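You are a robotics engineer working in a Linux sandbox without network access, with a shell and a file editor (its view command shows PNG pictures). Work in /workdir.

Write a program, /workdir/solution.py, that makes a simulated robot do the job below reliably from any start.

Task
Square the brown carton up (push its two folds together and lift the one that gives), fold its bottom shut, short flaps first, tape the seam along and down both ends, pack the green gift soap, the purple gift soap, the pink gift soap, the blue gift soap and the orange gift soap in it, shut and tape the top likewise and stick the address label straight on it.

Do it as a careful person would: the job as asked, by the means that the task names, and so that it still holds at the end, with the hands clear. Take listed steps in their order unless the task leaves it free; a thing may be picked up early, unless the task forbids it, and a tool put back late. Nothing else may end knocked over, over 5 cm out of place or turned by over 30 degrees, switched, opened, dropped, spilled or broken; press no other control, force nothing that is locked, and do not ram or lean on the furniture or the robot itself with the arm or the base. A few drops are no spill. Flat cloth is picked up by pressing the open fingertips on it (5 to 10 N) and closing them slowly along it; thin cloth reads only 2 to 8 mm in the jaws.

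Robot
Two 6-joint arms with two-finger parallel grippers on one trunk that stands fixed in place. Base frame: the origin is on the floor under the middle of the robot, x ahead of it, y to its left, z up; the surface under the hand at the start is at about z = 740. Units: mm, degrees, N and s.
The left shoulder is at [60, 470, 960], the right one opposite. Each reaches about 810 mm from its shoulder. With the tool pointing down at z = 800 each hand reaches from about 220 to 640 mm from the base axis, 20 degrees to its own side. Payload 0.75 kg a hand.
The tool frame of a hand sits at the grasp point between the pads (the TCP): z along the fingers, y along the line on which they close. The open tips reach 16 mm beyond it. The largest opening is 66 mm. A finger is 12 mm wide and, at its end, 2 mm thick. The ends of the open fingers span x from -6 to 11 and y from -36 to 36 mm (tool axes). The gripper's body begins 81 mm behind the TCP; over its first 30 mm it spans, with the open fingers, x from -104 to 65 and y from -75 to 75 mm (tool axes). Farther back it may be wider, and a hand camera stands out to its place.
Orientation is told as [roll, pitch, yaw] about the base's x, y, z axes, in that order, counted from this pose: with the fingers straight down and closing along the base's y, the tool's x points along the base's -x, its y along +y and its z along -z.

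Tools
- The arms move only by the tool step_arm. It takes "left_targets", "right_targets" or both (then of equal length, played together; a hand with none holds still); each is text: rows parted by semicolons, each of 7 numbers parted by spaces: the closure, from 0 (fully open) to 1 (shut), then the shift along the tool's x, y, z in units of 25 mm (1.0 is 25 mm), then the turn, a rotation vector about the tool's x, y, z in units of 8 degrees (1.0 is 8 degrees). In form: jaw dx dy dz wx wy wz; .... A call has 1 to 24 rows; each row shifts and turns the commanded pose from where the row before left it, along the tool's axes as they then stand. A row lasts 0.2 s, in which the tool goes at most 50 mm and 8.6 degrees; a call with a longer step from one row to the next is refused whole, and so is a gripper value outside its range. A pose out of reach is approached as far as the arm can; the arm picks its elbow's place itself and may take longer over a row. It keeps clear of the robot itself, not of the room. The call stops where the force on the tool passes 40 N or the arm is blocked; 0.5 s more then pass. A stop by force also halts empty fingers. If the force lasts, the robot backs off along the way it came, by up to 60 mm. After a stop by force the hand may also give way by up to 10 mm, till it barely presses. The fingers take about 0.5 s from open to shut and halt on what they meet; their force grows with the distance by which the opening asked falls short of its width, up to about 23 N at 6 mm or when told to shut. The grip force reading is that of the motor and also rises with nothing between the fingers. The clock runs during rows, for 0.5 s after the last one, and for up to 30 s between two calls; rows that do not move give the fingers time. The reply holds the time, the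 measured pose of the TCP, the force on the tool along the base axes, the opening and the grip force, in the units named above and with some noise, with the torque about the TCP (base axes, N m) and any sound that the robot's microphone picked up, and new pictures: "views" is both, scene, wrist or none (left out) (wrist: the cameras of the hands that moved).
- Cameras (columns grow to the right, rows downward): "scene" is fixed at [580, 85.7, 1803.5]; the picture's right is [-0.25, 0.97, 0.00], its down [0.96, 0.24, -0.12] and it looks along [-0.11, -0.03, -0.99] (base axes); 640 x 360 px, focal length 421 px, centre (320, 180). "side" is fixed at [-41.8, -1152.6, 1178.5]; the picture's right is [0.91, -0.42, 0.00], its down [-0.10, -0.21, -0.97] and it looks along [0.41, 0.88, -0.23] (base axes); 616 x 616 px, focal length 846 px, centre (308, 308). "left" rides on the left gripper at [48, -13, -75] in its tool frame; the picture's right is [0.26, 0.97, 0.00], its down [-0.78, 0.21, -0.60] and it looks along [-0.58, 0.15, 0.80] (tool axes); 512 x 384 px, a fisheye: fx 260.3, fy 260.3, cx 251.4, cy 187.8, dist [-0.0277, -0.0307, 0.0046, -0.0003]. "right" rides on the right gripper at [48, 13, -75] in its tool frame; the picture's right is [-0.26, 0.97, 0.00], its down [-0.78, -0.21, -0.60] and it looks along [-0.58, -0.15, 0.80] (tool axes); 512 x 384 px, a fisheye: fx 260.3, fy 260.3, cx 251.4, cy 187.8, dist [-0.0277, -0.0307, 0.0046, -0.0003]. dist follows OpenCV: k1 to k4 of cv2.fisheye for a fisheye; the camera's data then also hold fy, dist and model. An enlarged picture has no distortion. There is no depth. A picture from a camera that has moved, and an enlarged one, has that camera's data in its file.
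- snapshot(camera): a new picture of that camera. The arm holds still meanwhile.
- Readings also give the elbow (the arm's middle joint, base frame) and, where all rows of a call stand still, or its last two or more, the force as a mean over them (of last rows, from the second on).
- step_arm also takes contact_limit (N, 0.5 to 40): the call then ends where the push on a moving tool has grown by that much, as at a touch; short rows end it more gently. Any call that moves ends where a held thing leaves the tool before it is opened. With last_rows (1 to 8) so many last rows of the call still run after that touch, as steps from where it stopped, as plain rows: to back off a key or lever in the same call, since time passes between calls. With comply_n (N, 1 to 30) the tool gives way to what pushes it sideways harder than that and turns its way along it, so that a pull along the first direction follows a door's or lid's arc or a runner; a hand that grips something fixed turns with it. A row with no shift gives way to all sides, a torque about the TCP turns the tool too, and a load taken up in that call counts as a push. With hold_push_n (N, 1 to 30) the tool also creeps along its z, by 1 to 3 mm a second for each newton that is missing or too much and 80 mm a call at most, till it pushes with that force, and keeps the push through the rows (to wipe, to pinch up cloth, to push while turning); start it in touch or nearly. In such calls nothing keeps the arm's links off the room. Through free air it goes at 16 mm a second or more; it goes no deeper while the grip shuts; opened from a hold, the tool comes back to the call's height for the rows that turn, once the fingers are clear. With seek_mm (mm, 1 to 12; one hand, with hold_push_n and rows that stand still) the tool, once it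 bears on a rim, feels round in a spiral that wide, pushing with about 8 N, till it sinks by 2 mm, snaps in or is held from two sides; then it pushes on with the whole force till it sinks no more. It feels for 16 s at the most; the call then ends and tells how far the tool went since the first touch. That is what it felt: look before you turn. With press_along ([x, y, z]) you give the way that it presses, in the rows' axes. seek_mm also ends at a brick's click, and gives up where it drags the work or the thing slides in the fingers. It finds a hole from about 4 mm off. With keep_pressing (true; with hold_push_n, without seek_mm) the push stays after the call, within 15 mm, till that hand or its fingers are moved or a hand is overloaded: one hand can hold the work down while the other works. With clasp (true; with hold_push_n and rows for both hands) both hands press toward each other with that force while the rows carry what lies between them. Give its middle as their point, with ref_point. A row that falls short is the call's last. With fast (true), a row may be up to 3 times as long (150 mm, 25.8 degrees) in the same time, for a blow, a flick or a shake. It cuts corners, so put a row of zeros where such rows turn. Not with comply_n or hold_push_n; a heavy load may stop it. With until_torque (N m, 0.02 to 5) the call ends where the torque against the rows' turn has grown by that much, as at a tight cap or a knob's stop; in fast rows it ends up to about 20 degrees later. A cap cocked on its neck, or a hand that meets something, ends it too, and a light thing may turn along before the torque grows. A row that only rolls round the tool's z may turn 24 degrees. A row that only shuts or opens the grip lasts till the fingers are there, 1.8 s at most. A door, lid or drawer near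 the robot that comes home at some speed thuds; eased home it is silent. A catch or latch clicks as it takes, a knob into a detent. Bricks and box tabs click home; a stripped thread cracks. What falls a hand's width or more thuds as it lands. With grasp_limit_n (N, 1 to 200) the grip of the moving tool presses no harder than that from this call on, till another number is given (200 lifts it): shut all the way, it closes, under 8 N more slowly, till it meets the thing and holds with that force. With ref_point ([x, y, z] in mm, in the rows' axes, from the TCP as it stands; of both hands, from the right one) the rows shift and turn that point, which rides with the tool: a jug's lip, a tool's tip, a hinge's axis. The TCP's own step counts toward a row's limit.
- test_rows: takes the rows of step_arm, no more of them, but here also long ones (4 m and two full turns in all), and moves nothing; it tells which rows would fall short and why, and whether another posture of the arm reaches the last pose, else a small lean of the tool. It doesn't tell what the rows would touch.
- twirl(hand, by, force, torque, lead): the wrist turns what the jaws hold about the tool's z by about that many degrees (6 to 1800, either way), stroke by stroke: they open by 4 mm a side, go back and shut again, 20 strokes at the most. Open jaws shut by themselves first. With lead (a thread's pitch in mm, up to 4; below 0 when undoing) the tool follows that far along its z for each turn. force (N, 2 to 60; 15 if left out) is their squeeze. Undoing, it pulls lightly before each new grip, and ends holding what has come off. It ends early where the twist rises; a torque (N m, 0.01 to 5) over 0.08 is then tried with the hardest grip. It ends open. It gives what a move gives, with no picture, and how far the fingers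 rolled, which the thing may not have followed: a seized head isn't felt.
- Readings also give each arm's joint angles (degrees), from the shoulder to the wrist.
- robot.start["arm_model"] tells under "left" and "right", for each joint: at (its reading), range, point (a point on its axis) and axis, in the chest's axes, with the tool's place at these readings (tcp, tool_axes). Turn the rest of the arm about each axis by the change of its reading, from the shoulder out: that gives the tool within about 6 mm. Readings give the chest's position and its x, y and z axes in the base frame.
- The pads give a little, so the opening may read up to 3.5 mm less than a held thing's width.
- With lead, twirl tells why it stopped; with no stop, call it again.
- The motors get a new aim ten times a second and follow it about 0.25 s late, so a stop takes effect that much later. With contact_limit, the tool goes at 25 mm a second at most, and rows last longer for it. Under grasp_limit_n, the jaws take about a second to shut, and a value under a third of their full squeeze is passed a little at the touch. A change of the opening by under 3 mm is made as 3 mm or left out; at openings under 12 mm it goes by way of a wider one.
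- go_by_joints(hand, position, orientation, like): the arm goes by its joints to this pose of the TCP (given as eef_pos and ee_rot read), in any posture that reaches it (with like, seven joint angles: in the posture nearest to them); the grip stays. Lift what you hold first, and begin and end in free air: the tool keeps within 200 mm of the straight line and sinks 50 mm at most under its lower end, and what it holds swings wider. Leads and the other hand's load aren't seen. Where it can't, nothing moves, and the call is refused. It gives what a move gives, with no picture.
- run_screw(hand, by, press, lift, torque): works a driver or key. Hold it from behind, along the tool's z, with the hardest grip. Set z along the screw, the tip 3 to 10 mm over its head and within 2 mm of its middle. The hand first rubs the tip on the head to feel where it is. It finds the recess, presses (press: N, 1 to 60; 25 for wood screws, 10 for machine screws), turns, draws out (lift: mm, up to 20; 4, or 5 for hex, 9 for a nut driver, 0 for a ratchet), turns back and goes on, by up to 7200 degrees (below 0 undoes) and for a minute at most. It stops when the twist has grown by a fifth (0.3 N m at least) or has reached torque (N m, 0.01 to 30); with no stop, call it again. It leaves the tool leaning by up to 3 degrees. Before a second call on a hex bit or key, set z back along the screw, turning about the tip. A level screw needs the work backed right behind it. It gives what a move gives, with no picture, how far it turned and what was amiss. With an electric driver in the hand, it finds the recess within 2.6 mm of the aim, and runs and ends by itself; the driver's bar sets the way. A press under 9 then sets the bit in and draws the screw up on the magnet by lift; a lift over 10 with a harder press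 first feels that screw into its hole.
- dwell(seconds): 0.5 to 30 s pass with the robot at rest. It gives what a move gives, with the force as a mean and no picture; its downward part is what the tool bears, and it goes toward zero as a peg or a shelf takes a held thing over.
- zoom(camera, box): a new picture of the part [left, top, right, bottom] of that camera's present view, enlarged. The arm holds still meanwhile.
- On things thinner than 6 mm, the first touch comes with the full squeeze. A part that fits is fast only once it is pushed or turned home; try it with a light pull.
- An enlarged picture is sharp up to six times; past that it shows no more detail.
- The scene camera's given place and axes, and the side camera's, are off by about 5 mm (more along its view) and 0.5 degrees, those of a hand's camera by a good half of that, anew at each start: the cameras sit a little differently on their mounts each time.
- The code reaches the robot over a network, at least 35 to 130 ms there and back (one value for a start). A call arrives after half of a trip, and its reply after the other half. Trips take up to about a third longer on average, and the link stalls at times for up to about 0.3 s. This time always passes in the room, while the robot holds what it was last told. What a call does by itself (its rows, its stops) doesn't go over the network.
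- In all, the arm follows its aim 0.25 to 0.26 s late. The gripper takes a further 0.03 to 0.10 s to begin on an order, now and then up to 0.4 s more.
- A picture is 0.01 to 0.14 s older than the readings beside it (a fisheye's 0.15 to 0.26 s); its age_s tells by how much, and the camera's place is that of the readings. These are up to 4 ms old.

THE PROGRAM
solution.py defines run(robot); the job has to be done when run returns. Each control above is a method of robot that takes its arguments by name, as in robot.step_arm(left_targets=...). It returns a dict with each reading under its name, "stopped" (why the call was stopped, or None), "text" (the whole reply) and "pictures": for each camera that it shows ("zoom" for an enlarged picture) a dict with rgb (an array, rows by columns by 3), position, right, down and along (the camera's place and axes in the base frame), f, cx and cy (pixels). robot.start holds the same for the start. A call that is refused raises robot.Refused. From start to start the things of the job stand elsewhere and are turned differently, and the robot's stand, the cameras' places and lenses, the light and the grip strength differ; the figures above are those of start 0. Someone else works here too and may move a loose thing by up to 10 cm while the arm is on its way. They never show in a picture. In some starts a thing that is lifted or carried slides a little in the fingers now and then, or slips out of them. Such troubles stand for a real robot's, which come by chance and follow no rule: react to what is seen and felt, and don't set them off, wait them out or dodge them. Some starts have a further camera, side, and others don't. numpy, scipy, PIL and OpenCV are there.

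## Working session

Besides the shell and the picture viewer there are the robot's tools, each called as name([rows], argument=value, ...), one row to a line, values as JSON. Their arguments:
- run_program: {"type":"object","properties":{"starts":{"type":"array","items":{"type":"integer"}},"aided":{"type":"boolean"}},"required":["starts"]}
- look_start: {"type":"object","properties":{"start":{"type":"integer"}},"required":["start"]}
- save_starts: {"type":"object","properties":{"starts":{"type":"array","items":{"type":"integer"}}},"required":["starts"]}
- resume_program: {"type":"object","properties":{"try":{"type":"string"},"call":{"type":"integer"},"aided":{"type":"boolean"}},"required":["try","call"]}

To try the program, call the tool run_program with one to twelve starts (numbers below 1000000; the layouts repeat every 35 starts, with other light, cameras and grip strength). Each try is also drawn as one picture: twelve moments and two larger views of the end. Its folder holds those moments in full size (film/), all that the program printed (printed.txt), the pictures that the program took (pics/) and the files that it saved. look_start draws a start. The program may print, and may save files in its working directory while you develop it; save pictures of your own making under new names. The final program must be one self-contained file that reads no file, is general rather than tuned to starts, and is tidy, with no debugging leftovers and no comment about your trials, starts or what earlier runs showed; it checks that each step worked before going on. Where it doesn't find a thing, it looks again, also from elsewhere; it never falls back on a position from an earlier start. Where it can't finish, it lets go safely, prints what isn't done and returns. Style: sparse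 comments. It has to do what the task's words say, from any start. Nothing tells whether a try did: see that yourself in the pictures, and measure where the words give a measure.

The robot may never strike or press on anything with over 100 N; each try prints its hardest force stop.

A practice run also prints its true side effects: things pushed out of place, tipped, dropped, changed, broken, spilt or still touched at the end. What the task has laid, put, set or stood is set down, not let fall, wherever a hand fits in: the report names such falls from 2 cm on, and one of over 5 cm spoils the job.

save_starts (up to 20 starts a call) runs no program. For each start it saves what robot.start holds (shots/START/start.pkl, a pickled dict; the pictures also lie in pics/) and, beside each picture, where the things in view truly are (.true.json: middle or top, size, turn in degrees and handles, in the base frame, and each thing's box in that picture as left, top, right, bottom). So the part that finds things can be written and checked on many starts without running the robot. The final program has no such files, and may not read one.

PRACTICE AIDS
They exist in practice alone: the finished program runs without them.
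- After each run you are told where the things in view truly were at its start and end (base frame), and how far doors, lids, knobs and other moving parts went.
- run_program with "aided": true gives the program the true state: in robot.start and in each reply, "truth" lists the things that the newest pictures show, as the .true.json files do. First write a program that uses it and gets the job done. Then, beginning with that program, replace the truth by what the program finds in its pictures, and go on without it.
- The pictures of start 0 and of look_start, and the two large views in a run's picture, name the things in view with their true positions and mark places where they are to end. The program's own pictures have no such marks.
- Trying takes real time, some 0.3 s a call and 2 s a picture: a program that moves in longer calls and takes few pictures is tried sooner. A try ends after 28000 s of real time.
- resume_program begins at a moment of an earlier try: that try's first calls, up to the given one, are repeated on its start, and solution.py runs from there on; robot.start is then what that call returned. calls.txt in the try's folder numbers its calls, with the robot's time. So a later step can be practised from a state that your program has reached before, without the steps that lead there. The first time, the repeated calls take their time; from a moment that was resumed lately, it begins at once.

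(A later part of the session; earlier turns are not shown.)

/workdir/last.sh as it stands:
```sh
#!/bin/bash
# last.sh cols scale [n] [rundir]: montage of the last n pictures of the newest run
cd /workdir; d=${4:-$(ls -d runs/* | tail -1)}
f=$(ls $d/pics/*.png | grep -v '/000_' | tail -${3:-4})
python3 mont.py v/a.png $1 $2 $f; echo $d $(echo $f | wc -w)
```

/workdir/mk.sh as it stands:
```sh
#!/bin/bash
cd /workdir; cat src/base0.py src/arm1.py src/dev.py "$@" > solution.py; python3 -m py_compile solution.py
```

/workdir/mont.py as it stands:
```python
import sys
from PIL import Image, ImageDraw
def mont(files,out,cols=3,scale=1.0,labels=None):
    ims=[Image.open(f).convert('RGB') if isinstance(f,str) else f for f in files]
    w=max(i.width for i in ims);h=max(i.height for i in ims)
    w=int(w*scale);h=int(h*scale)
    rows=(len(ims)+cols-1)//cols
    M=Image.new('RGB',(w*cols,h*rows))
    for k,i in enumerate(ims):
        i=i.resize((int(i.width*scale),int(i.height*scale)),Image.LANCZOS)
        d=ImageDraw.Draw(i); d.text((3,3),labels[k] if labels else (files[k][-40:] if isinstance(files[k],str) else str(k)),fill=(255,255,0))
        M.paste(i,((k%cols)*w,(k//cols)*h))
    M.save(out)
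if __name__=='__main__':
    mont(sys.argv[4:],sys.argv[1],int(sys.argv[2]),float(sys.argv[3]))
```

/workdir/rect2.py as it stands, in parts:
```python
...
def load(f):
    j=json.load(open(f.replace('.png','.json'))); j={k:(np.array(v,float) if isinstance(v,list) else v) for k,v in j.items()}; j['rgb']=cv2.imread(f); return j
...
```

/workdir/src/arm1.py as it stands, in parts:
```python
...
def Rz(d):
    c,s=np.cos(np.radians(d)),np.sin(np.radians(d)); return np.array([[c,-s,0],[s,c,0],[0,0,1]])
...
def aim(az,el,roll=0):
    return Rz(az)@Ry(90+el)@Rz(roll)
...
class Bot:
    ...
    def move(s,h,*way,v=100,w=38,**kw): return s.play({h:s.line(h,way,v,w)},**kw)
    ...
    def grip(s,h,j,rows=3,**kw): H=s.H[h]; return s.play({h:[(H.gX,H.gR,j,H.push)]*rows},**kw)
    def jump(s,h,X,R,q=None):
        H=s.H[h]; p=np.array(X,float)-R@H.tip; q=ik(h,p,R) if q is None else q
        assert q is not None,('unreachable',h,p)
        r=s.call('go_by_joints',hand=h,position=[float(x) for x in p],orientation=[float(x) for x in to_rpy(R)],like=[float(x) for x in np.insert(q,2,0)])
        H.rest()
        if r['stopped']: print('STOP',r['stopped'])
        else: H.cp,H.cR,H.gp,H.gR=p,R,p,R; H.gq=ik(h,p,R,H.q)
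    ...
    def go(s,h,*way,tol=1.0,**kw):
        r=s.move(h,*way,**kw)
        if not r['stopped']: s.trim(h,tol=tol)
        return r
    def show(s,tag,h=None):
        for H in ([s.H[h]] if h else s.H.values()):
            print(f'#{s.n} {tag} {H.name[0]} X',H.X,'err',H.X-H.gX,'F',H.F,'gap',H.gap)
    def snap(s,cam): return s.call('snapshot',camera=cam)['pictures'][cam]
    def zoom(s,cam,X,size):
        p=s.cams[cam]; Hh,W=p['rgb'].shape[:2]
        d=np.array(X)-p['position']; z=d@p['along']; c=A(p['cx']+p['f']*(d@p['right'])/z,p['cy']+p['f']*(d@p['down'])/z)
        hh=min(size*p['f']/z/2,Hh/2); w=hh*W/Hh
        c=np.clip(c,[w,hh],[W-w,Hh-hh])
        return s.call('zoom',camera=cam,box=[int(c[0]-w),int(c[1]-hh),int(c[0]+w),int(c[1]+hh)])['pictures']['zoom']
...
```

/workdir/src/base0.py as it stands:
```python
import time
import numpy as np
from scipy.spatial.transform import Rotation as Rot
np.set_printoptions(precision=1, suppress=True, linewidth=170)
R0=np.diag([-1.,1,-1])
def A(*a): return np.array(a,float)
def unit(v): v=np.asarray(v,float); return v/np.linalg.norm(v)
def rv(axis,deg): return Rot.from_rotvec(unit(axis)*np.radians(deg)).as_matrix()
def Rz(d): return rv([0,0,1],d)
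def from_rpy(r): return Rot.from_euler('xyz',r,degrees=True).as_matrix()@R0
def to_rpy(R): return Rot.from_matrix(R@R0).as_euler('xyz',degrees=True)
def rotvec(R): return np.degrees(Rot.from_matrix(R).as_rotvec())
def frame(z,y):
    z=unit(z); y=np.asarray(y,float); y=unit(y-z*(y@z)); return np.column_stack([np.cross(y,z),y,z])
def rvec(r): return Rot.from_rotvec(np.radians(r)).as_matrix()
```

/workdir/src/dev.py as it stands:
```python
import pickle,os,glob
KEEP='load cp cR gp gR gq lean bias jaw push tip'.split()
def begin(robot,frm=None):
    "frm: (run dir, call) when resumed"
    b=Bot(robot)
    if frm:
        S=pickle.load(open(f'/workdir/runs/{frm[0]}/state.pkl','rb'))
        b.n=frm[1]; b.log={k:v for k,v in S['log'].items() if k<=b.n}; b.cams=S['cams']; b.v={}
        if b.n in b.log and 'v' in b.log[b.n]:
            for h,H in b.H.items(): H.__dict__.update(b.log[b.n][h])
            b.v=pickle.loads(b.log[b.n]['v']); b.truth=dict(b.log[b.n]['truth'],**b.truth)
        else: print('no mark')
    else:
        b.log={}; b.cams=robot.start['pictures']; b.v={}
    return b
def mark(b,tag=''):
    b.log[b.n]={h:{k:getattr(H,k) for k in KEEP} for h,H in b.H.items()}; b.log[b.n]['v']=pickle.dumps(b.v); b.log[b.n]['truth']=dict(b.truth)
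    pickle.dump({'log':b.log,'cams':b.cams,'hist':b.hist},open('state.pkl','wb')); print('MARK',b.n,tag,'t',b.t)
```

View /workdir/v/a.png

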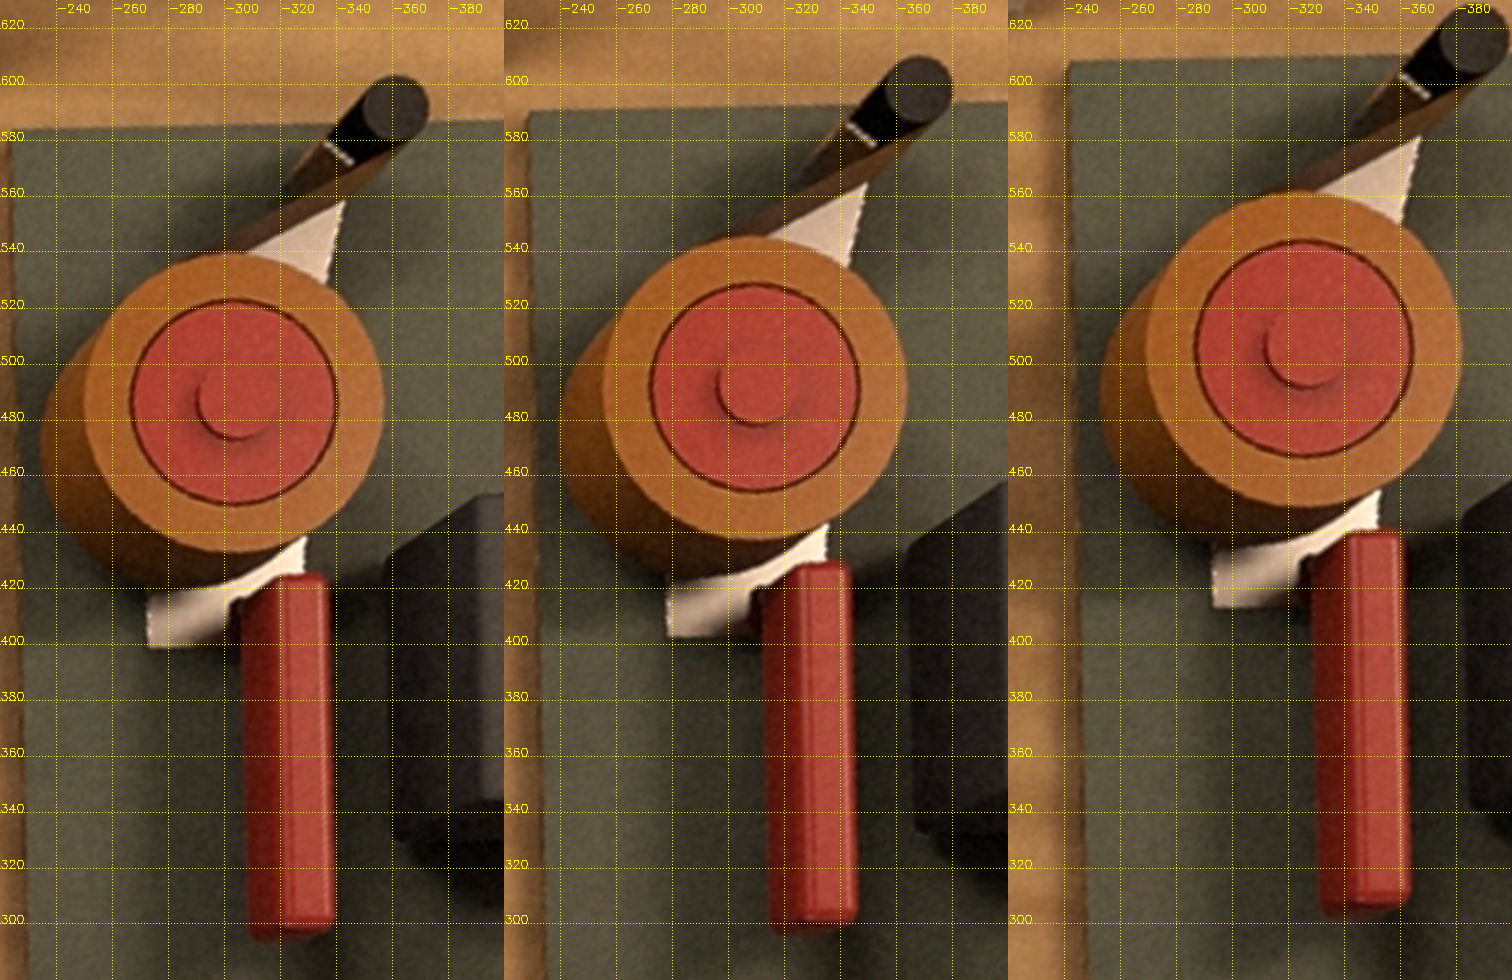

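```bash
cd /workdir
cat > src/e2.py <<'E'
def run(robot):
    b=begin(robot); H=b.R
    def look(tag,X,s=450):
        b.zoom('side',X,s); b.show(tag,'right'); g=b.truth.get('red tape gun'); print(g and (g['centre'],g['yaw'],g['tilt'],g['t']), H.ff)
    hp=A(364,-329,778); G=Rz(1); R=aim(1,52); P=hp+G@A(38,0,2)
    H.tip=A(0,0,0)
    b.jump('left',A(470,130,850),aim(-40,65)); b.grip('left',0)
    b.jump('right',P+[0,0,130],R); b.grip('right',.25)
    b.go('right',(P+[0,0,50],)); b.go('right',(P,),v=40); look('at',P)
    b.grip('right',1,rows=5); look('shut',P); print(b.r['text'][-300:] if 'text' in b.r else '')
    R=H.R; H.tip=R.T@(hp+G@A(232.5,-33,0)-H.p); b.v['G']=R.T@G; H.load=.4
    b.move('right',(H.gX+[0,0,40],),v=40); b.grip('right',1); look('lift',P)
    b.move('right',(H.gX+[0,0,100],),v=80); b.grip('right',1); look('lift',P+[0,0,100]); b.snap('right')
    mark(b)
E
./mk.sh src/e2.py
```

```text
(no output)
```

run_program(starts=[20], aided=true)

```text
start 20: the program ran to its end; ended at 20 s after 18 calls; force stops 0; side effects: tape gun is still touched; picture: runs/027_start20/film.png
truly, at the start (base frame, mm): brown carton middle [478.0, 74.0, 742.0], turned -85.0 degrees; green gift soap middle [615.0, 306.0, 764.0], turned 100.0 degrees; brown carton inside top [438.0, 70.0, 818.0], turned -85.0 degrees; purple gift soap middle [602.0, 415.0, 764.0], turned 93.0 degrees; pink gift soap middle [531.0, 296.0, 764.0], turned 95.0 degrees; blue gift soap middle [517.0, 405.0, 764.0], turned 102.0 degrees; orange gift soap middle [440.0, 340.0, 764.0], turned 99.0 degrees; address label middle [372.0, -438.0, 824.0], turned -89.0 degrees; brown carton back bottom flap middle [408.0, -83.0, 751.0], turned to 0.0 degrees (shut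 90.0, open 0.0); brown carton right bottom flap middle [415.0, -118.0, 744.0], turned to -0.0 degrees (shut 90.0, open 0.0); brown carton front bottom flap middle [394.0, 66.0, 742.0], turned to 0.0 degrees (shut 90.0, open 0.0); brown carton back wall middle [491.0, -76.0, 751.0], turned to 178.0 degrees (shut 90.0, open 0.0); brown carton left bottom flap middle [395.0, 101.0, 748.0], turned to 0.0 degrees (shut 90.0, open 0.0); brown carton right wall middle [495.0, -111.0, 744.0], turned to 2.0 degrees (shut 90.0, open 0.0); soap board middle [524.0, 351.0, 744.0], turned 97.0 degrees; brown carton left wall middle [474.0, 109.0, 748.0], turned to 2.0 degrees (shut 90.0, open 0.0)
truly, at the end (base frame, mm): brown carton middle [478.0, 74.0, 742.0], turned -85.0 degrees; green gift soap middle [615.0, 306.0, 764.0], turned 100.0 degrees; brown carton inside top [438.0, 70.0, 818.0], turned -85.0 degrees; purple gift soap middle [602.0, 415.0, 764.0], turned 93.0 degrees; pink gift soap middle [531.0, 296.0, 764.0], turned 95.0 degrees; blue gift soap middle [517.0, 405.0, 764.0], turned 102.0 degrees; orange gift soap middle [440.0, 340.0, 764.0], turned 99.0 degrees; address label middle [372.0, -438.0, 824.0], turned -89.0 degrees; red tape gun middle [456.0, -304.0, 909.0], turned 4.0 degrees; brown carton left wall middle [474.0, 109.0, 748.0], turned to 2.0 degrees (shut 90.0, open 0.0); brown carton left bottom flap middle [395.0, 101.0, 748.0], turned to 0.0 degrees (shut 90.0, open 0.0); brown carton left top flap middle [554.0, 116.0, 748.0], turned to 0.0 degrees (shut 90.0, open 0.0); brown carton front bottom flap middle [394.0, 66.0, 742.0], turned to 0.0 degrees (shut 90.0, open 0.0); brown carton front top flap middle [561.0, 81.0, 742.0], turned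 to 0.0 degrees (shut 90.0, open 0.0); label feeder middle [398.0, -437.0, 786.0], turned -89.0 degrees; tape board middle [450.0, -370.0, 744.0], turned -89.0 degrees
truly, parts that move: brown carton back bottom flap turns from 90 (shut) to 0 (open) degrees: 0 at the start, 0 to 0 on the way, 0 at the end; brown carton right bottom flap turns from 90 (shut) to 0 (open) degrees: -0 at the start, -0 to -0 on the way, -0 at the end; brown carton front bottom flap turns from 90 (shut) to 0 (open) degrees: 0 at the start, 0 to 0 on the way, 0 at the end; brown carton back wall turns from 90 (shut) to 0 (open) degrees: 178 at the start, 178 to 178 on the way, 178 at the end; brown carton left bottom flap turns from 90 (shut) to 0 (open) degrees: 0 at the start, 0 to 0 on the way, 0 at the end; brown carton right wall turns from 90 (shut) to 0 (open) degrees: 2 at the start, 2 to 2 on the way, 2 at the end; brown carton left wall turns from 90 (shut) to 0 (open) degrees: 2 at the start, 2 to 2 on the way, 2 at the end; brown carton left top flap turns from 90 (shut) to 0 (open) degrees: 0 at the start, 0 to 0 on the way, 0 at the end
#9 at r X [ 401.5 -326.7  780. ] err [-0.5  1.6  0. ] F [-4.1 -1.6  3.1] gap 49.8
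([457.0, -309.0, 778.0], 1.0, 0, 12.1) 0.1
#11 shut r X [ 403.1 -329.6  779.7] err [ 1.1 -1.3 -0.3] F [-2.7 -1.3  5.8] gap 22.5
([458.0, -308.0, 778.0], 1.0, 0, 14.1) 28.6
1.15 times; it has an f, cx and cy of its own
#14 lift r X [ 594.1 -354.   813.6] err [-2.3 -0.9 -6. ] F [  0.8   2.5 -11.9] gap 21.8
([454.0, -305.0, 809.0], 5.0, 6, 16.9) 28.5
#17 lift r X [ 595.6 -351.9  913.5] err [-0.8  1.1 -6.1] F [  2.5   0.5 -11.9] gap 21.8
([456.0, -304.0, 909.0], 4.0, 6, 20.2) 27.9
MARK 18  t 20.2
```

```bash
cd /workdir; ./last.sh 3 0.65 5
```

```text
runs/027_start20 5
```

View /workdir/v/a.png

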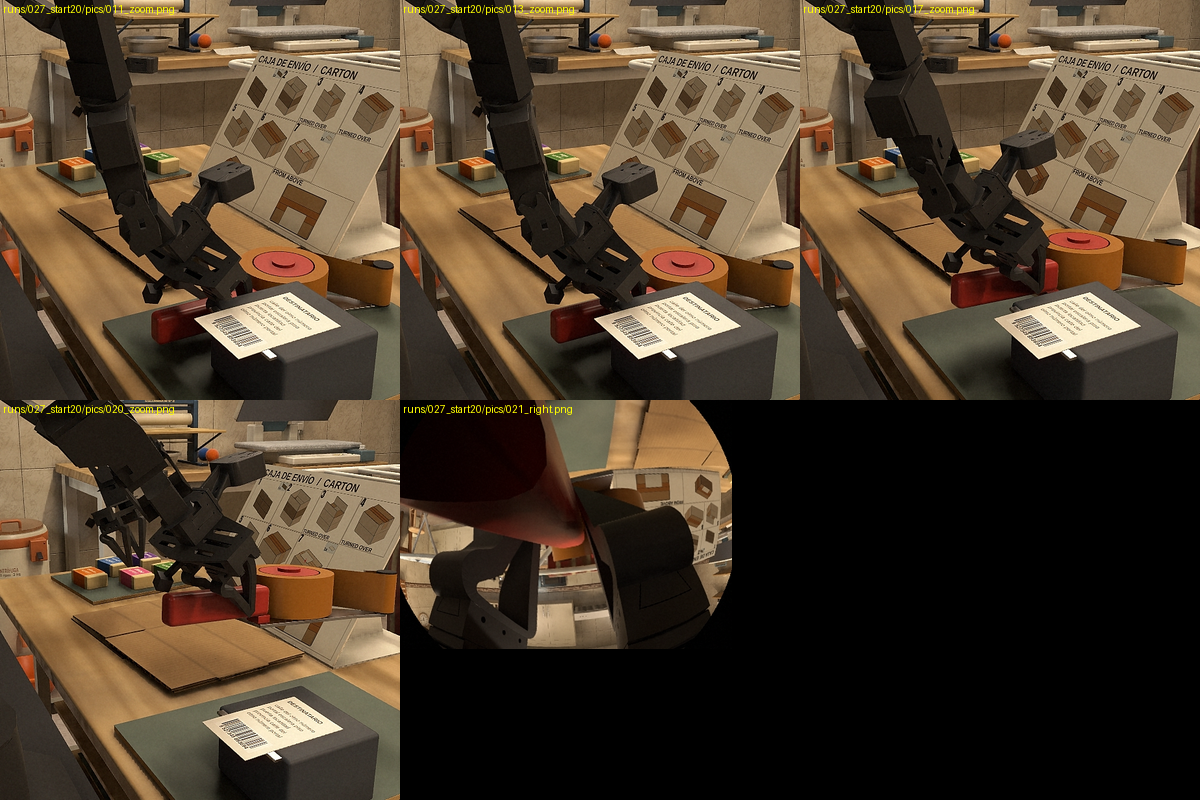

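```bash
cd /workdir && ls && cat src/base0.py && cat src/arm1.py && cat src/dev.py && cat mk.sh last.sh
```

```text
__pycache__
camfit.py
hist.py
idfit.py
last.sh
mk.sh
mont.py
pics
rect.py
rect2.py
runs
shots
solution.py
src
start0
tab.py
tab2.py
v
import time
import numpy as np
from scipy.spatial.transform import Rotation as Rot
np.set_printoptions(precision=1, suppress=True, linewidth=170)
R0=np.diag([-1.,1,-1])
def A(*a): return np.array(a,float)
def unit(v): v=np.asarray(v,float); return v/np.linalg.norm(v)
def rv(axis,deg): return Rot.from_rotvec(unit(axis)*np.radians(deg)).as_matrix()
def Rz(d): return rv([0,0,1],d)
def from_rpy(r): return Rot.from_euler('xyz',r,degrees=True).as_matrix()@R0
def to_rpy(R): return Rot.from_matrix(R@R0).as_euler('xyz',degrees=True)
def rotvec(R): return np.degrees(Rot.from_matrix(R).as_rotvec())
def frame(z,y):
    z=unit(z); y=np.asarray(y,float); y=unit(y-z*(y@z)); return np.column_stack([np.cross(y,z),y,z])
def rvec(r): return Rot.from_rotvec(np.radians(r)).as_matrix()
SIDE={'left':-1.,'right':1.}
LIM=np.array([[-175,175],[-104,70],[2,178],[-175,175],[-105,126],[-175,175]],float)
STICK=A(.13,.29,.2,.18,.24,.13)
STICK_LOAD=A(0,.055,.045,0,0,0)
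SAG=A(0,.11,.1,.6,.35,0)
KP=1.8*A(43,265,227,10,37,10.4)
TIP=A(0,0,16)
def Ry(d):
    c,s=np.cos(np.radians(d)),np.sin(np.radians(d)); return np.array([[c,0,s],[0,1,0],[-s,0,c]])
def Rz(d):
    c,s=np.cos(np.radians(d)),np.sin(np.radians(d)); return np.array([[c,-s,0],[s,c,0],[0,0,1]])
def shoulder(h): return A(60,-470*SIDE[h],960)
def chain(h,q):
    s=SIDE[h]; B=Rz(s*q[0]); U=B@Ry(q[1]); F=B@Ry(q[1]+q[2]); G=F@Rz(s*q[3]); W=G@Ry(q[4]); R=W@Rz(s*q[5])
    o=shoulder(h); e=o+U@A(60,0,300); w=e+F@A(0,0,300)
    return w+199.7*R[:,2],R,[(o,A(0,0,s)),(o,B[:,1]),(e,B[:,1]),(w,s*F[:,2]),(w,G[:,1]),(w,s*R[:,2])]
def fk(h,q): return chain(h,q)[:2]
def jac(h,q,tip=TIP):
    p,R,ax=chain(h,q); X=p+R@tip
    return np.array([np.r_[np.cross(a,X-o)/1000,a] for o,a in ax]).T
def weight(h,q,load=0):
    p,R,ax=chain(h,q); o,e,w=ax[1][0],ax[2][0],ax[3][0]
    M=[(1,.8,o+.8*(e-o)),(2,1.1,(e+w)/2),(5,1.1,w+90*R[:,2]),(5,load,p+60*R[:,2])]
    return np.array([sum(m*9.81e-3*((c-o)[0]*a[1]-(c-o)[1]*a[0]) for k,m,c in M if k>=j) for j,(o,a) in enumerate(ax)])
def wrap(a): return (a+180)%360-180
def ik_all(h,p,R):
    s=SIDE[h]; w=p-199.7*R[:,2]-shoulder(h)
    d=np.linalg.norm(w); U=np.hypot(60,300)
    if d>U+299: return []
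    psi=np.degrees(np.arctan2(w[1],w[0]))
    a=np.degrees(np.arccos(np.clip((U*U+d*d-300**2)/(2*U*d),-1,1)))
    e=180-np.degrees(np.arccos(np.clip((U*U+300**2-d*d)/(2*U*300),-1,1)))
    up=np.degrees(np.arctan2(np.hypot(w[0],w[1]),w[2]))-a
    q2=up-11.31; q4=e+11.31
    W=(Rz(psi)@Ry(q2+q4)).T@R
    out=[]
    for sg in (1,-1):
        b=sg*np.degrees(np.arccos(np.clip(W[2,2],-1,1)))
        al=np.degrees(np.arctan2(sg*W[1,2],sg*W[0,2])); ga=np.degrees(np.arctan2(sg*W[2,1],-sg*W[2,0]))
        out.append(A(s*psi,q2,q4,s*al,b,s*ga))
    return out
def margin(q): return float(np.min(np.minimum(q-LIM[:,0],LIM[:,1]-q)))
def ik(h,p,R,near=None):
    c=[q for q in ik_all(h,np.asarray(p,float),R) if margin(q)>0]
    if not c: return None
    if near is None: return c[0]
    return min(c,key=lambda q:np.abs(q-near).max())
def aim(az,el,roll=0):
    return Rz(az)@Ry(90+el)@Rz(roll)
class Hand:
    def __init__(s,name):
        s.name=name; s.jaw=0.; s.bias=np.zeros(6); s.load=0.; s.lean=np.zeros(6); s.tip=TIP; s.push=np.zeros(3)
    @property
    def X(s): return s.p+s.R@s.tip
    @property
    def gX(s): return s.gp+s.gR@s.tip
    def rest(s):
        s.gp,s.gR,s.gq=s.p.copy(),s.R.copy(),s.q.copy(); s.cp,s.cR=s.gp,s.gR; s.lean=np.zeros(6); s.push=np.zeros(3)
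class Bot:
    def __init__(s,robot):
        s.robot=robot; s.H={h:Hand(h) for h in SIDE}; s.truth={}; s.n=0; s.hist=[]
        s.take(robot.start)
        for H in s.H.values(): H.rest()
        s.L,s.R=s.H['left'],s.H['right']
    def take(s,r):
        s.r=r
        if 'left_eef_pos' in r:
            s.t=r['time_s']
            for h,H in s.H.items():
                H.p=np.array(r[h+'_eef_pos'],float); H.R=from_rpy(r[h+'_ee_rot']); H.F=np.array(r.get(h+'_mean force',r[h+'_force']),float)
                H.T=np.array(r[h+'_wrist_torque']); H.gap=r[h+'_finger_gap']; H.ff=r[h+'_finger_force']
                H.q=np.delete(np.array(r[h+'_joint angles'],float),2)
                q=ik(h,H.p,H.R,H.q)
                if q is not None and abs(H.q[4])>8: H.q=q
        for t in r.get('truth',None) or []: s.truth[t['name'].replace('brown carton ','')]=dict(t,t=s.t)
        return r
    def call(s,f,**k):
        s.n+=1
        return s.take(getattr(s.robot,f)(**k))
    def rows(s,H,path):
        "path: (X,R,jaw,F) a row; gives the commands that make the soft joints follow it"
        out=[]; q0=H.gq; lean=H.lean; cp,cR=H.cp,H.cR
        for X,R,jaw,F in path:
            p=X-R@H.tip; q=ik(H.name,p,R,q0)
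            assert q is not None,('unreachable',H.name,X,to_rpy(R))
            lean=np.clip(lean+(q-q0)/0.04,-1,1); q0=q
            g=weight(H.name,q,H.load)
            p2,R2=fk(H.name,q+H.bias-SAG*g+(STICK+STICK_LOAD*np.abs(g))*lean+np.degrees(jac(H.name,q,H.tip)[:3].T@F/KP))
            k=int(max(np.linalg.norm(p2-cp)/49,np.linalg.norm(rotvec(cR.T@R2))/8.5))+1
            r=rotvec(cR.T@R2)
            for i in range(1,k+1): out.append(dict(cp=cp+(p2-cp)*i/k,cR=cR@rvec(r*i/k),gp=p,gR=R,gq=q,lean=lean,jaw=jaw,push=F))
            cp,cR=p2,R2
        return out
    def play(s,paths,**kw):
        paths={h:s.rows(s.H[h],v) for h,v in paths.items()}
        n=max(len(v) for v in paths.values())
        paths={h:v+[v[-1]]*(n-len(v)) for h,v in paths.items()}
        for i in range(0,n,24):
            args={}
            for h,v in paths.items():
                H=s.H[h]; p,R=H.cp,H.cR; rows=[]
                for w in v[i:i+24]:
                    rows.append('%.4f %.5f %.5f %.5f %.5f %.5f %.5f'%(w['jaw'],*R.T@(w['cp']-p)/25,*rotvec(R.T@w['cR'])/8)); p,R=w['cp'],w['cR']
                args[h+'_targets']=';'.join(rows)
            r=s.call('step_arm',views='none',**args,**kw)
            for h,v in paths.items():
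                H=s.H[h]; H.__dict__.update(v[min(i+24,n)-1])
                if r['stopped']: H.rest()
                s.hist.append(dict(h=h,n=s.n,qc=ik(h,H.cp,H.cR,H.q),q=H.q,gq=H.gq,F=H.F,T=H.T,lean=H.lean))
            if r['stopped']:
                print('STOP',s.n,r['stopped']); return r
            for ln in r['text'].split('\n'):
                if any(w in ln for w in('short','sound','heard','click','thud')): print('NOTE',s.n,ln)
        return r
    def line(s,h,way,v=100,w=40,n=None):
        "way: list of dict(X=,R=,jaw=,F=) or tuples (X,R,jaw,F); None keeps"
        H=s.H[h]; X,R,j,F=H.gX,H.gR,H.jaw,H.push; out=[]
        for wp in way:
            wp=tuple(wp)+(None,)*(4-len(wp))
            X2=X if wp[0] is None else np.array(wp[0],float); R2=R if wp[1] is None else wp[1]; j=j if wp[2] is None else wp[2]
            F2=F if wp[3] is None else np.array(wp[3],float)
            r=rotvec(R.T@R2); k=n or max(1,int(np.ceil(max(np.linalg.norm(X2-X)/(v*.2),np.linalg.norm(r)/(min(w,38)*.2),np.linalg.norm(F2-F)/3))))
            for i in range(1,k+1): out.append((X+(X2-X)*i/k,R@rvec(r*i/k),j,F+(F2-F)*i/k))
            X,R,F=X2,R2,F2
        return out
    def move(s,h,*way,v=100,w=38,**kw): return s.play({h:s.line(h,way,v,w)},**kw)
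    def both(s,wl,wr,v=100,w=38,**kw): return s.play({'left':s.line('left',wl,v,w),'right':s.line('right',wr,v,w)},**kw)
    def grip(s,h,j,rows=3,**kw): H=s.H[h]; return s.play({h:[(H.gX,H.gR,j,H.push)]*rows},**kw)
    def jump(s,h,X,R,q=None):
        H=s.H[h]; p=np.array(X,float)-R@H.tip; q=ik(h,p,R) if q is None else q
        assert q is not None,('unreachable',h,p)
        r=s.call('go_by_joints',hand=h,position=[float(x) for x in p],orientation=[float(x) for x in to_rpy(R)],like=[float(x) for x in np.insert(q,2,0)])
        H.rest()
        if r['stopped']: print('STOP',r['stopped'])
        else: H.cp,H.cR,H.gp,H.gR=p,R,p,R; H.gq=ik(h,p,R,H.q)
    def trim(s,*hs,n=2,tol=1.0):
        for i in range(n):
            todo=[s.H[h] for h in hs if np.linalg.norm(s.H[h].gX-s.H[h].X)>tol]
            if not todo: break
            for H in todo:
                e=H.gq-H.q; big=np.abs(e)>0.05
                H.bias=np.clip(H.bias+.7*e*(np.abs(H.lean)>.99)*big,-.35,.35)
                H.lean=np.where(big,np.sign(e),H.lean)
            s.play({H.name:[(H.gX,H.gR,H.jaw,H.push)]*2 for H in todo})
    def go(s,h,*way,tol=1.0,**kw):
        r=s.move(h,*way,**kw)
        if not r['stopped']: s.trim(h,tol=tol)
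        return r
    def show(s,tag,h=None):
        for H in ([s.H[h]] if h else s.H.values()):
            print(f'#{s.n} {tag} {H.name[0]} X',H.X,'err',H.X-H.gX,'F',H.F,'gap',H.gap)
    def snap(s,cam): return s.call('snapshot',camera=cam)['pictures'][cam]
    def zoom(s,cam,X,size):
        p=s.cams[cam]; Hh,W=p['rgb'].shape[:2]
        d=np.array(X)-p['position']; z=d@p['along']; c=A(p['cx']+p['f']*(d@p['right'])/z,p['cy']+p['f']*(d@p['down'])/z)
        hh=min(size*p['f']/z/2,Hh/2); w=hh*W/Hh
        c=np.clip(c,[w,hh],[W-w,Hh-hh])
        return s.call('zoom',camera=cam,box=[int(c[0]-w),int(c[1]-hh),int(c[0]+w),int(c[1]+hh)])['pictures']['zoom']
    def carton(s):
        T=s.truth; o=[]
        for k in ['right wall','left wall','back wall','left bottom flap','right bottom flap','front bottom flap','back bottom flap','left top flap','right top flap','front top flap','back top flap']:
            if k in T and T[k]['t']>=s.t-1.5: o.append(''.join(w[0] for w in k.split()[:2])+'=%.0f'%T[k]['now'])
        c=T.get('brown carton')
        if c and c['t']>=s.t-1.5: o.append('C%s y%.0f t%.0f'%(c['centre'],c['yaw'],c['tilt']))
        print(f'#{s.n} carton',' '.join(o))
import pickle,os,glob
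KEEP='load cp cR gp gR gq lean bias jaw push tip'.split()
def begin(robot,frm=None):
    "frm: (run dir, call) when resumed"
    b=Bot(robot)
    if frm:
        S=pickle.load(open(f'/workdir/runs/{frm[0]}/state.pkl','rb'))
        b.n=frm[1]; b.log={k:v for k,v in S['log'].items() if k<=b.n}; b.cams=S['cams']; b.v={}
        if b.n in b.log and 'v' in b.log[b.n]:
            for h,H in b.H.items(): H.__dict__.update(b.log[b.n][h])
            b.v=pickle.loads(b.log[b.n]['v']); b.truth=dict(b.log[b.n]['truth'],**b.truth)
        else: print('no mark')
    else:
        b.log={}; b.cams=robot.start['pictures']; b.v={}
    return b
def mark(b,tag=''):
    b.log[b.n]={h:{k:getattr(H,k) for k in KEEP} for h,H in b.H.items()}; b.log[b.n]['v']=pickle.dumps(b.v); b.log[b.n]['truth']=dict(b.truth)
    pickle.dump({'log':b.log,'cams':b.cams,'hist':b.hist},open('state.pkl','wb')); print('MARK',b.n,tag,'t',b.t)
#!/bin/bash
cd /workdir; cat src/base0.py src/arm1.py src/dev.py "$@" > solution.py; python3 -m py_compile solution.py
#!/bin/bash
# last.sh cols scale [n] [rundir]: montage of the last n pictures of the newest run
cd /workdir; d=${4:-$(ls -d runs/* | tail -1)}
f=$(ls $d/pics/*.png | grep -v '/000_' | tail -${3:-4})
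python3 mont.py v/a.png $1 $2 $f; echo $d $(echo $f | wc -w)
```

```bash
cd /workdir && cat src/e2.py && ls runs src && cat rect2.py
```

```text
def run(robot):
    b=begin(robot); H=b.R
    def look(tag,X,s=450):
        b.zoom('side',X,s); b.show(tag,'right'); g=b.truth.get('red tape gun'); print(g and (g['centre'],g['yaw'],g['tilt'],g['t']), H.ff)
    hp=A(364,-329,778); G=Rz(1); R=aim(1,52); P=hp+G@A(38,0,2)
    H.tip=A(0,0,0)
    b.jump('left',A(470,130,850),aim(-40,65)); b.grip('left',0)
    b.jump('right',P+[0,0,130],R); b.grip('right',.25)
    b.go('right',(P+[0,0,50],)); b.go('right',(P,),v=40); look('at',P)
    b.grip('right',1,rows=5); look('shut',P); print(b.r['text'][-300:] if 'text' in b.r else '')
    R=H.R; H.tip=R.T@(hp+G@A(232.5,-33,0)-H.p); b.v['G']=R.T@G; H.load=.4
    b.move('right',(H.gX+[0,0,40],),v=40); b.grip('right',1); look('lift',P)
    b.move('right',(H.gX+[0,0,100],),v=80); b.grip('right',1); look('lift',P+[0,0,100]); b.snap('right')
    mark(b)
runs:
003_start9
004_start0
004_start5
005_start3
006_start3
007_start3
008_start3
009_start3
010_start3
010_start41
011_start3
012_start3
013_start3
014_start3
015_start3
016_start3
017_start3
018_start20
019_start20
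020_start20
021_start20
022_start20
022_start3
022_start8
023_start20
024_start20
025_start20
026_start20
027_start20

src:
arm0.py
arm1.py
base0.py
dev.py
e1.py
e2.py
e3.py
import sys,json,cv2,numpy as np
def load(f):
    j=json.load(open(f.replace('.png','.json'))); j={k:(np.array(v,float) if isinstance(v,list) else v) for k,v in j.items()}; j['rgb']=cv2.imread(f); return j
def proj(c,X):
    d=X-c['position']; x,y,z=d@c['right'],d@c['down'],d@c['along']
    if c.get('dist') is None: return np.stack([c['cx']+c['f']*x/z,c['cy']+c['f']*y/z],-1)
    r=np.hypot(x,y)+1e-9; t=np.arctan2(r,z); k=c['dist']; td=t*(1+k[0]*t**2+k[1]*t**4+k[2]*t**6+k[3]*t**8)
    return np.stack([c['cx']+c['f']*td*x/r,c['cy']+c.get('fy',c['f'])*td*y/r],-1)
def rect(c,x0,x1,y0,y1,z,s,step=20):
    xs=np.arange(x1,x0,-1/s); ys=np.arange(y1,y0,-1/s); X=np.stack([*np.meshgrid(xs,ys,indexing='ij'),np.full((len(xs),len(ys)),z)],-1)
    uv=proj(c,X).astype(np.float32); im=cv2.remap(c['rgb'],uv[...,0],uv[...,1],cv2.INTER_CUBIC)
    for x in range(int(x0//step+1)*step,int(x1),step):
        r=int((x1-x)*s); im[r,::3]=(0,255,255); cv2.putText(im,str(x),(0,r),0,.4,(0,255,255))
    for y in range(int(y0//step+1)*step,int(y1),step):
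        r=int((y1-y)*s); im[::3,r]=(0,255,255); cv2.putText(im,str(y),(r,12),0,.4,(0,255,255))
    return im
if __name__=='__main__':
    c=load(sys.argv[1]); a=[float(v) for v in sys.argv[2:]]
    cv2.imwrite('v/a.png',np.hstack([rect(c,*a[:4],z,a[4]) for z in a[5:]]))
```

```bash
cd /workdir && python3 - <<'E'
import json
j=json.load(open('shots/20/pics/000_scene.true.json'))
for t in (j if isinstance(j,list) else j.get('things',j)): print(t)
E
python3 mont.py v/a.png 2 1.3 shots/20/pics/000_scene.png shots/20/pics/000_side.png; ls runs/027_start20/pics runs/027_start20; cat runs/027_start20/calls.txt | cut -c1-100
```

```text
{'name': 'brown carton', 'centre': [478.0, 74.0, 742.0], 'size': [220.0, 91.0, 4.0], 'yaw': -85.0, 'tilt': 0, 'foot_top_z': [740.0, 743.0]}
{'name': 'green gift soap', 'centre': [615.0, 306.0, 764.0], 'size': [78.0, 50.0, 30.0], 'yaw': 100.0, 'tilt': 0, 'foot_top_z': [749.0, 779.0], 'box': [168, 121, 208, 154]}
{'name': 'brown carton inside', 'top': [438.0, 70.0, 818.0], 'size': [208.0, 138.0], 'yaw': -85.0}
{'name': 'purple gift soap', 'centre': [602.0, 415.0, 764.0], 'size': [78.0, 50.0, 30.0], 'yaw': 93.0, 'tilt': 0, 'foot_top_z': [749.0, 779.0], 'box': [124, 138, 163, 169]}
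{'name': 'pink gift soap', 'centre': [531.0, 296.0, 764.0], 'size': [78.0, 50.0, 30.0], 'yaw': 95.0, 'tilt': 0, 'foot_top_z': [749.0, 779.0], 'box': [180, 153, 219, 185]}
{'name': 'blue gift soap', 'centre': [517.0, 405.0, 764.0], 'size': [78.0, 50.0, 30.0], 'yaw': 102.0, 'tilt': 0, 'foot_top_z': [749.0, 779.0], 'box': [133, 169, 175, 204]}
{'name': 'orange gift soap', 'centre': [440.0, 340.0, 764.0], 'size': [78.0, 50.0, 30.0], 'yaw': 99.0, 'tilt': 0, 'foot_top_z': [749.0, 779.0], 'box': [167, 194, 209, 228]}
{'name': 'address label', 'centre': [372.0, -438.0, 824.0], 'size': [76.0, 114.0, 0.0], 'yaw': -89.0, 'tilt': 0, 'foot_top_z': [823.0, 825.0], 'box': [507, 117, 559, 169]}
{'name': 'brown carton back bottom flap', 'centre': [408.0, -83.0, 751.0], 'handles': [[381.0, -122.0, 751.0]], 'moves': 'turns', 'axis': [0.09, -1.0, 0.0], 'pivot': [446.0, -80.0, 751.0], 'now': 0.0, 'shut_open': [90.0, 0.0], 'box': [322, 168, 416, 209]}
{'name': 'brown carton right bottom flap', 'centre': [415.0, -118.0, 744.0], 'handles': [[383.0, -97.0, 744.0]], 'moves': 'turns', 'axis': [-0.09, 1.0, -0.03], 'pivot': [453.0, -114.0, 744.0], 'now': -0.0, 'shut_open': [90.0, 0.0]}
{'name': 'brown carton front bottom flap', 'centre': [394.0, 66.0, 742.0], 'handles': [[361.0, 99.0, 742.0]], 'moves': 'turns', 'axis': [-0.09, 1.0, 0.0], 'pivot': [432.0, 69.0, 742.0], 'now': 0.0, 'shut_open': [90.0, 0.0], 'box': [272, 180, 360, 232]}
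{'name': 'brown carton back wall', 'centre': [491.0, -76.0, 751.0], 'moves': 'turns', 'axis': [-1.0, -0.09, 0.0], 'pivot': [501.0, -185.0, 749.0], 'now': 178.0, 'shut_open': [90.0, 0.0], 'box': [307, 127, 367, 180]}
{'name': 'brown carton left bottom flap', 'centre': [395.0, 101.0, 748.0], 'handles': [[367.0, 75.0, 749.0]], 'moves': 'turns', 'axis': [0.09, -1.0, 0.03], 'pivot': [433.0, 105.0, 748.0], 'now': 0.0, 'shut_open': [90.0, 0.0], 'box': [261, 179, 331, 231]}
{'name': 'brown carton right wall', 'centre': [495.0, -111.0, 744.0], 'moves': 'turns', 'axis': [-1.0, -0.09, 0.0], 'pivot': [488.0, -36.0, 743.0], 'now': 2.0, 'shut_open': [90.0, 0.0]}
{'name': 'soap board', 'centre': [524.0, 351.0, 744.0], 'size': [220.0, 260.0, 9.0], 'yaw': 97.0, 'tilt': 0, 'foot_top_z': [740.0, 749.0], 'box': [119, 116, 242, 249]}
{'name': 'brown carton left wall', 'centre': [474.0, 109.0, 748.0], 'moves': 'turns', 'axis': [-1.0, -0.09, 0.0], 'pivot': [481.0, 34.0, 749.0], 'now': 2.0, 'shut_open': [90.0, 0.0], 'box': [248, 146, 320, 201]}
runs/027_start20:
calls.txt
film
film.png
pics
printed.txt
solution.py
state.pkl

runs/027_start20/pics:
000_left.json
000_left.png
000_right.json
000_right.png
000_scene.json
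000_scene.png
000_side.json
000_side.png
011_zoom.json
011_zoom.png
013_zoom.json
013_zoom.png
017_zoom.json
017_zoom.png
020_zoom.json
020_zoom.png
021_right.json
021_right.png
1 1.8 s go_by_joints
2 3.0 s step_arm
3 5.5 s go_by_joints
4 6.7 s step_arm
5 8.1 s step_arm
6 10.1 s step_arm
7 11.1 s step_arm
8 12.1 s step_arm
9 12.2 s zoom
10 14.1 s step_arm
11 14.1 s zoom
12 15.8 s step_arm
13 16.9 s step_arm
14 17.0 s zoom
15 19.0 s step_arm
16 20.2 s step_arm
17 20.3 s zoom
18 20.4 s snapshot
```

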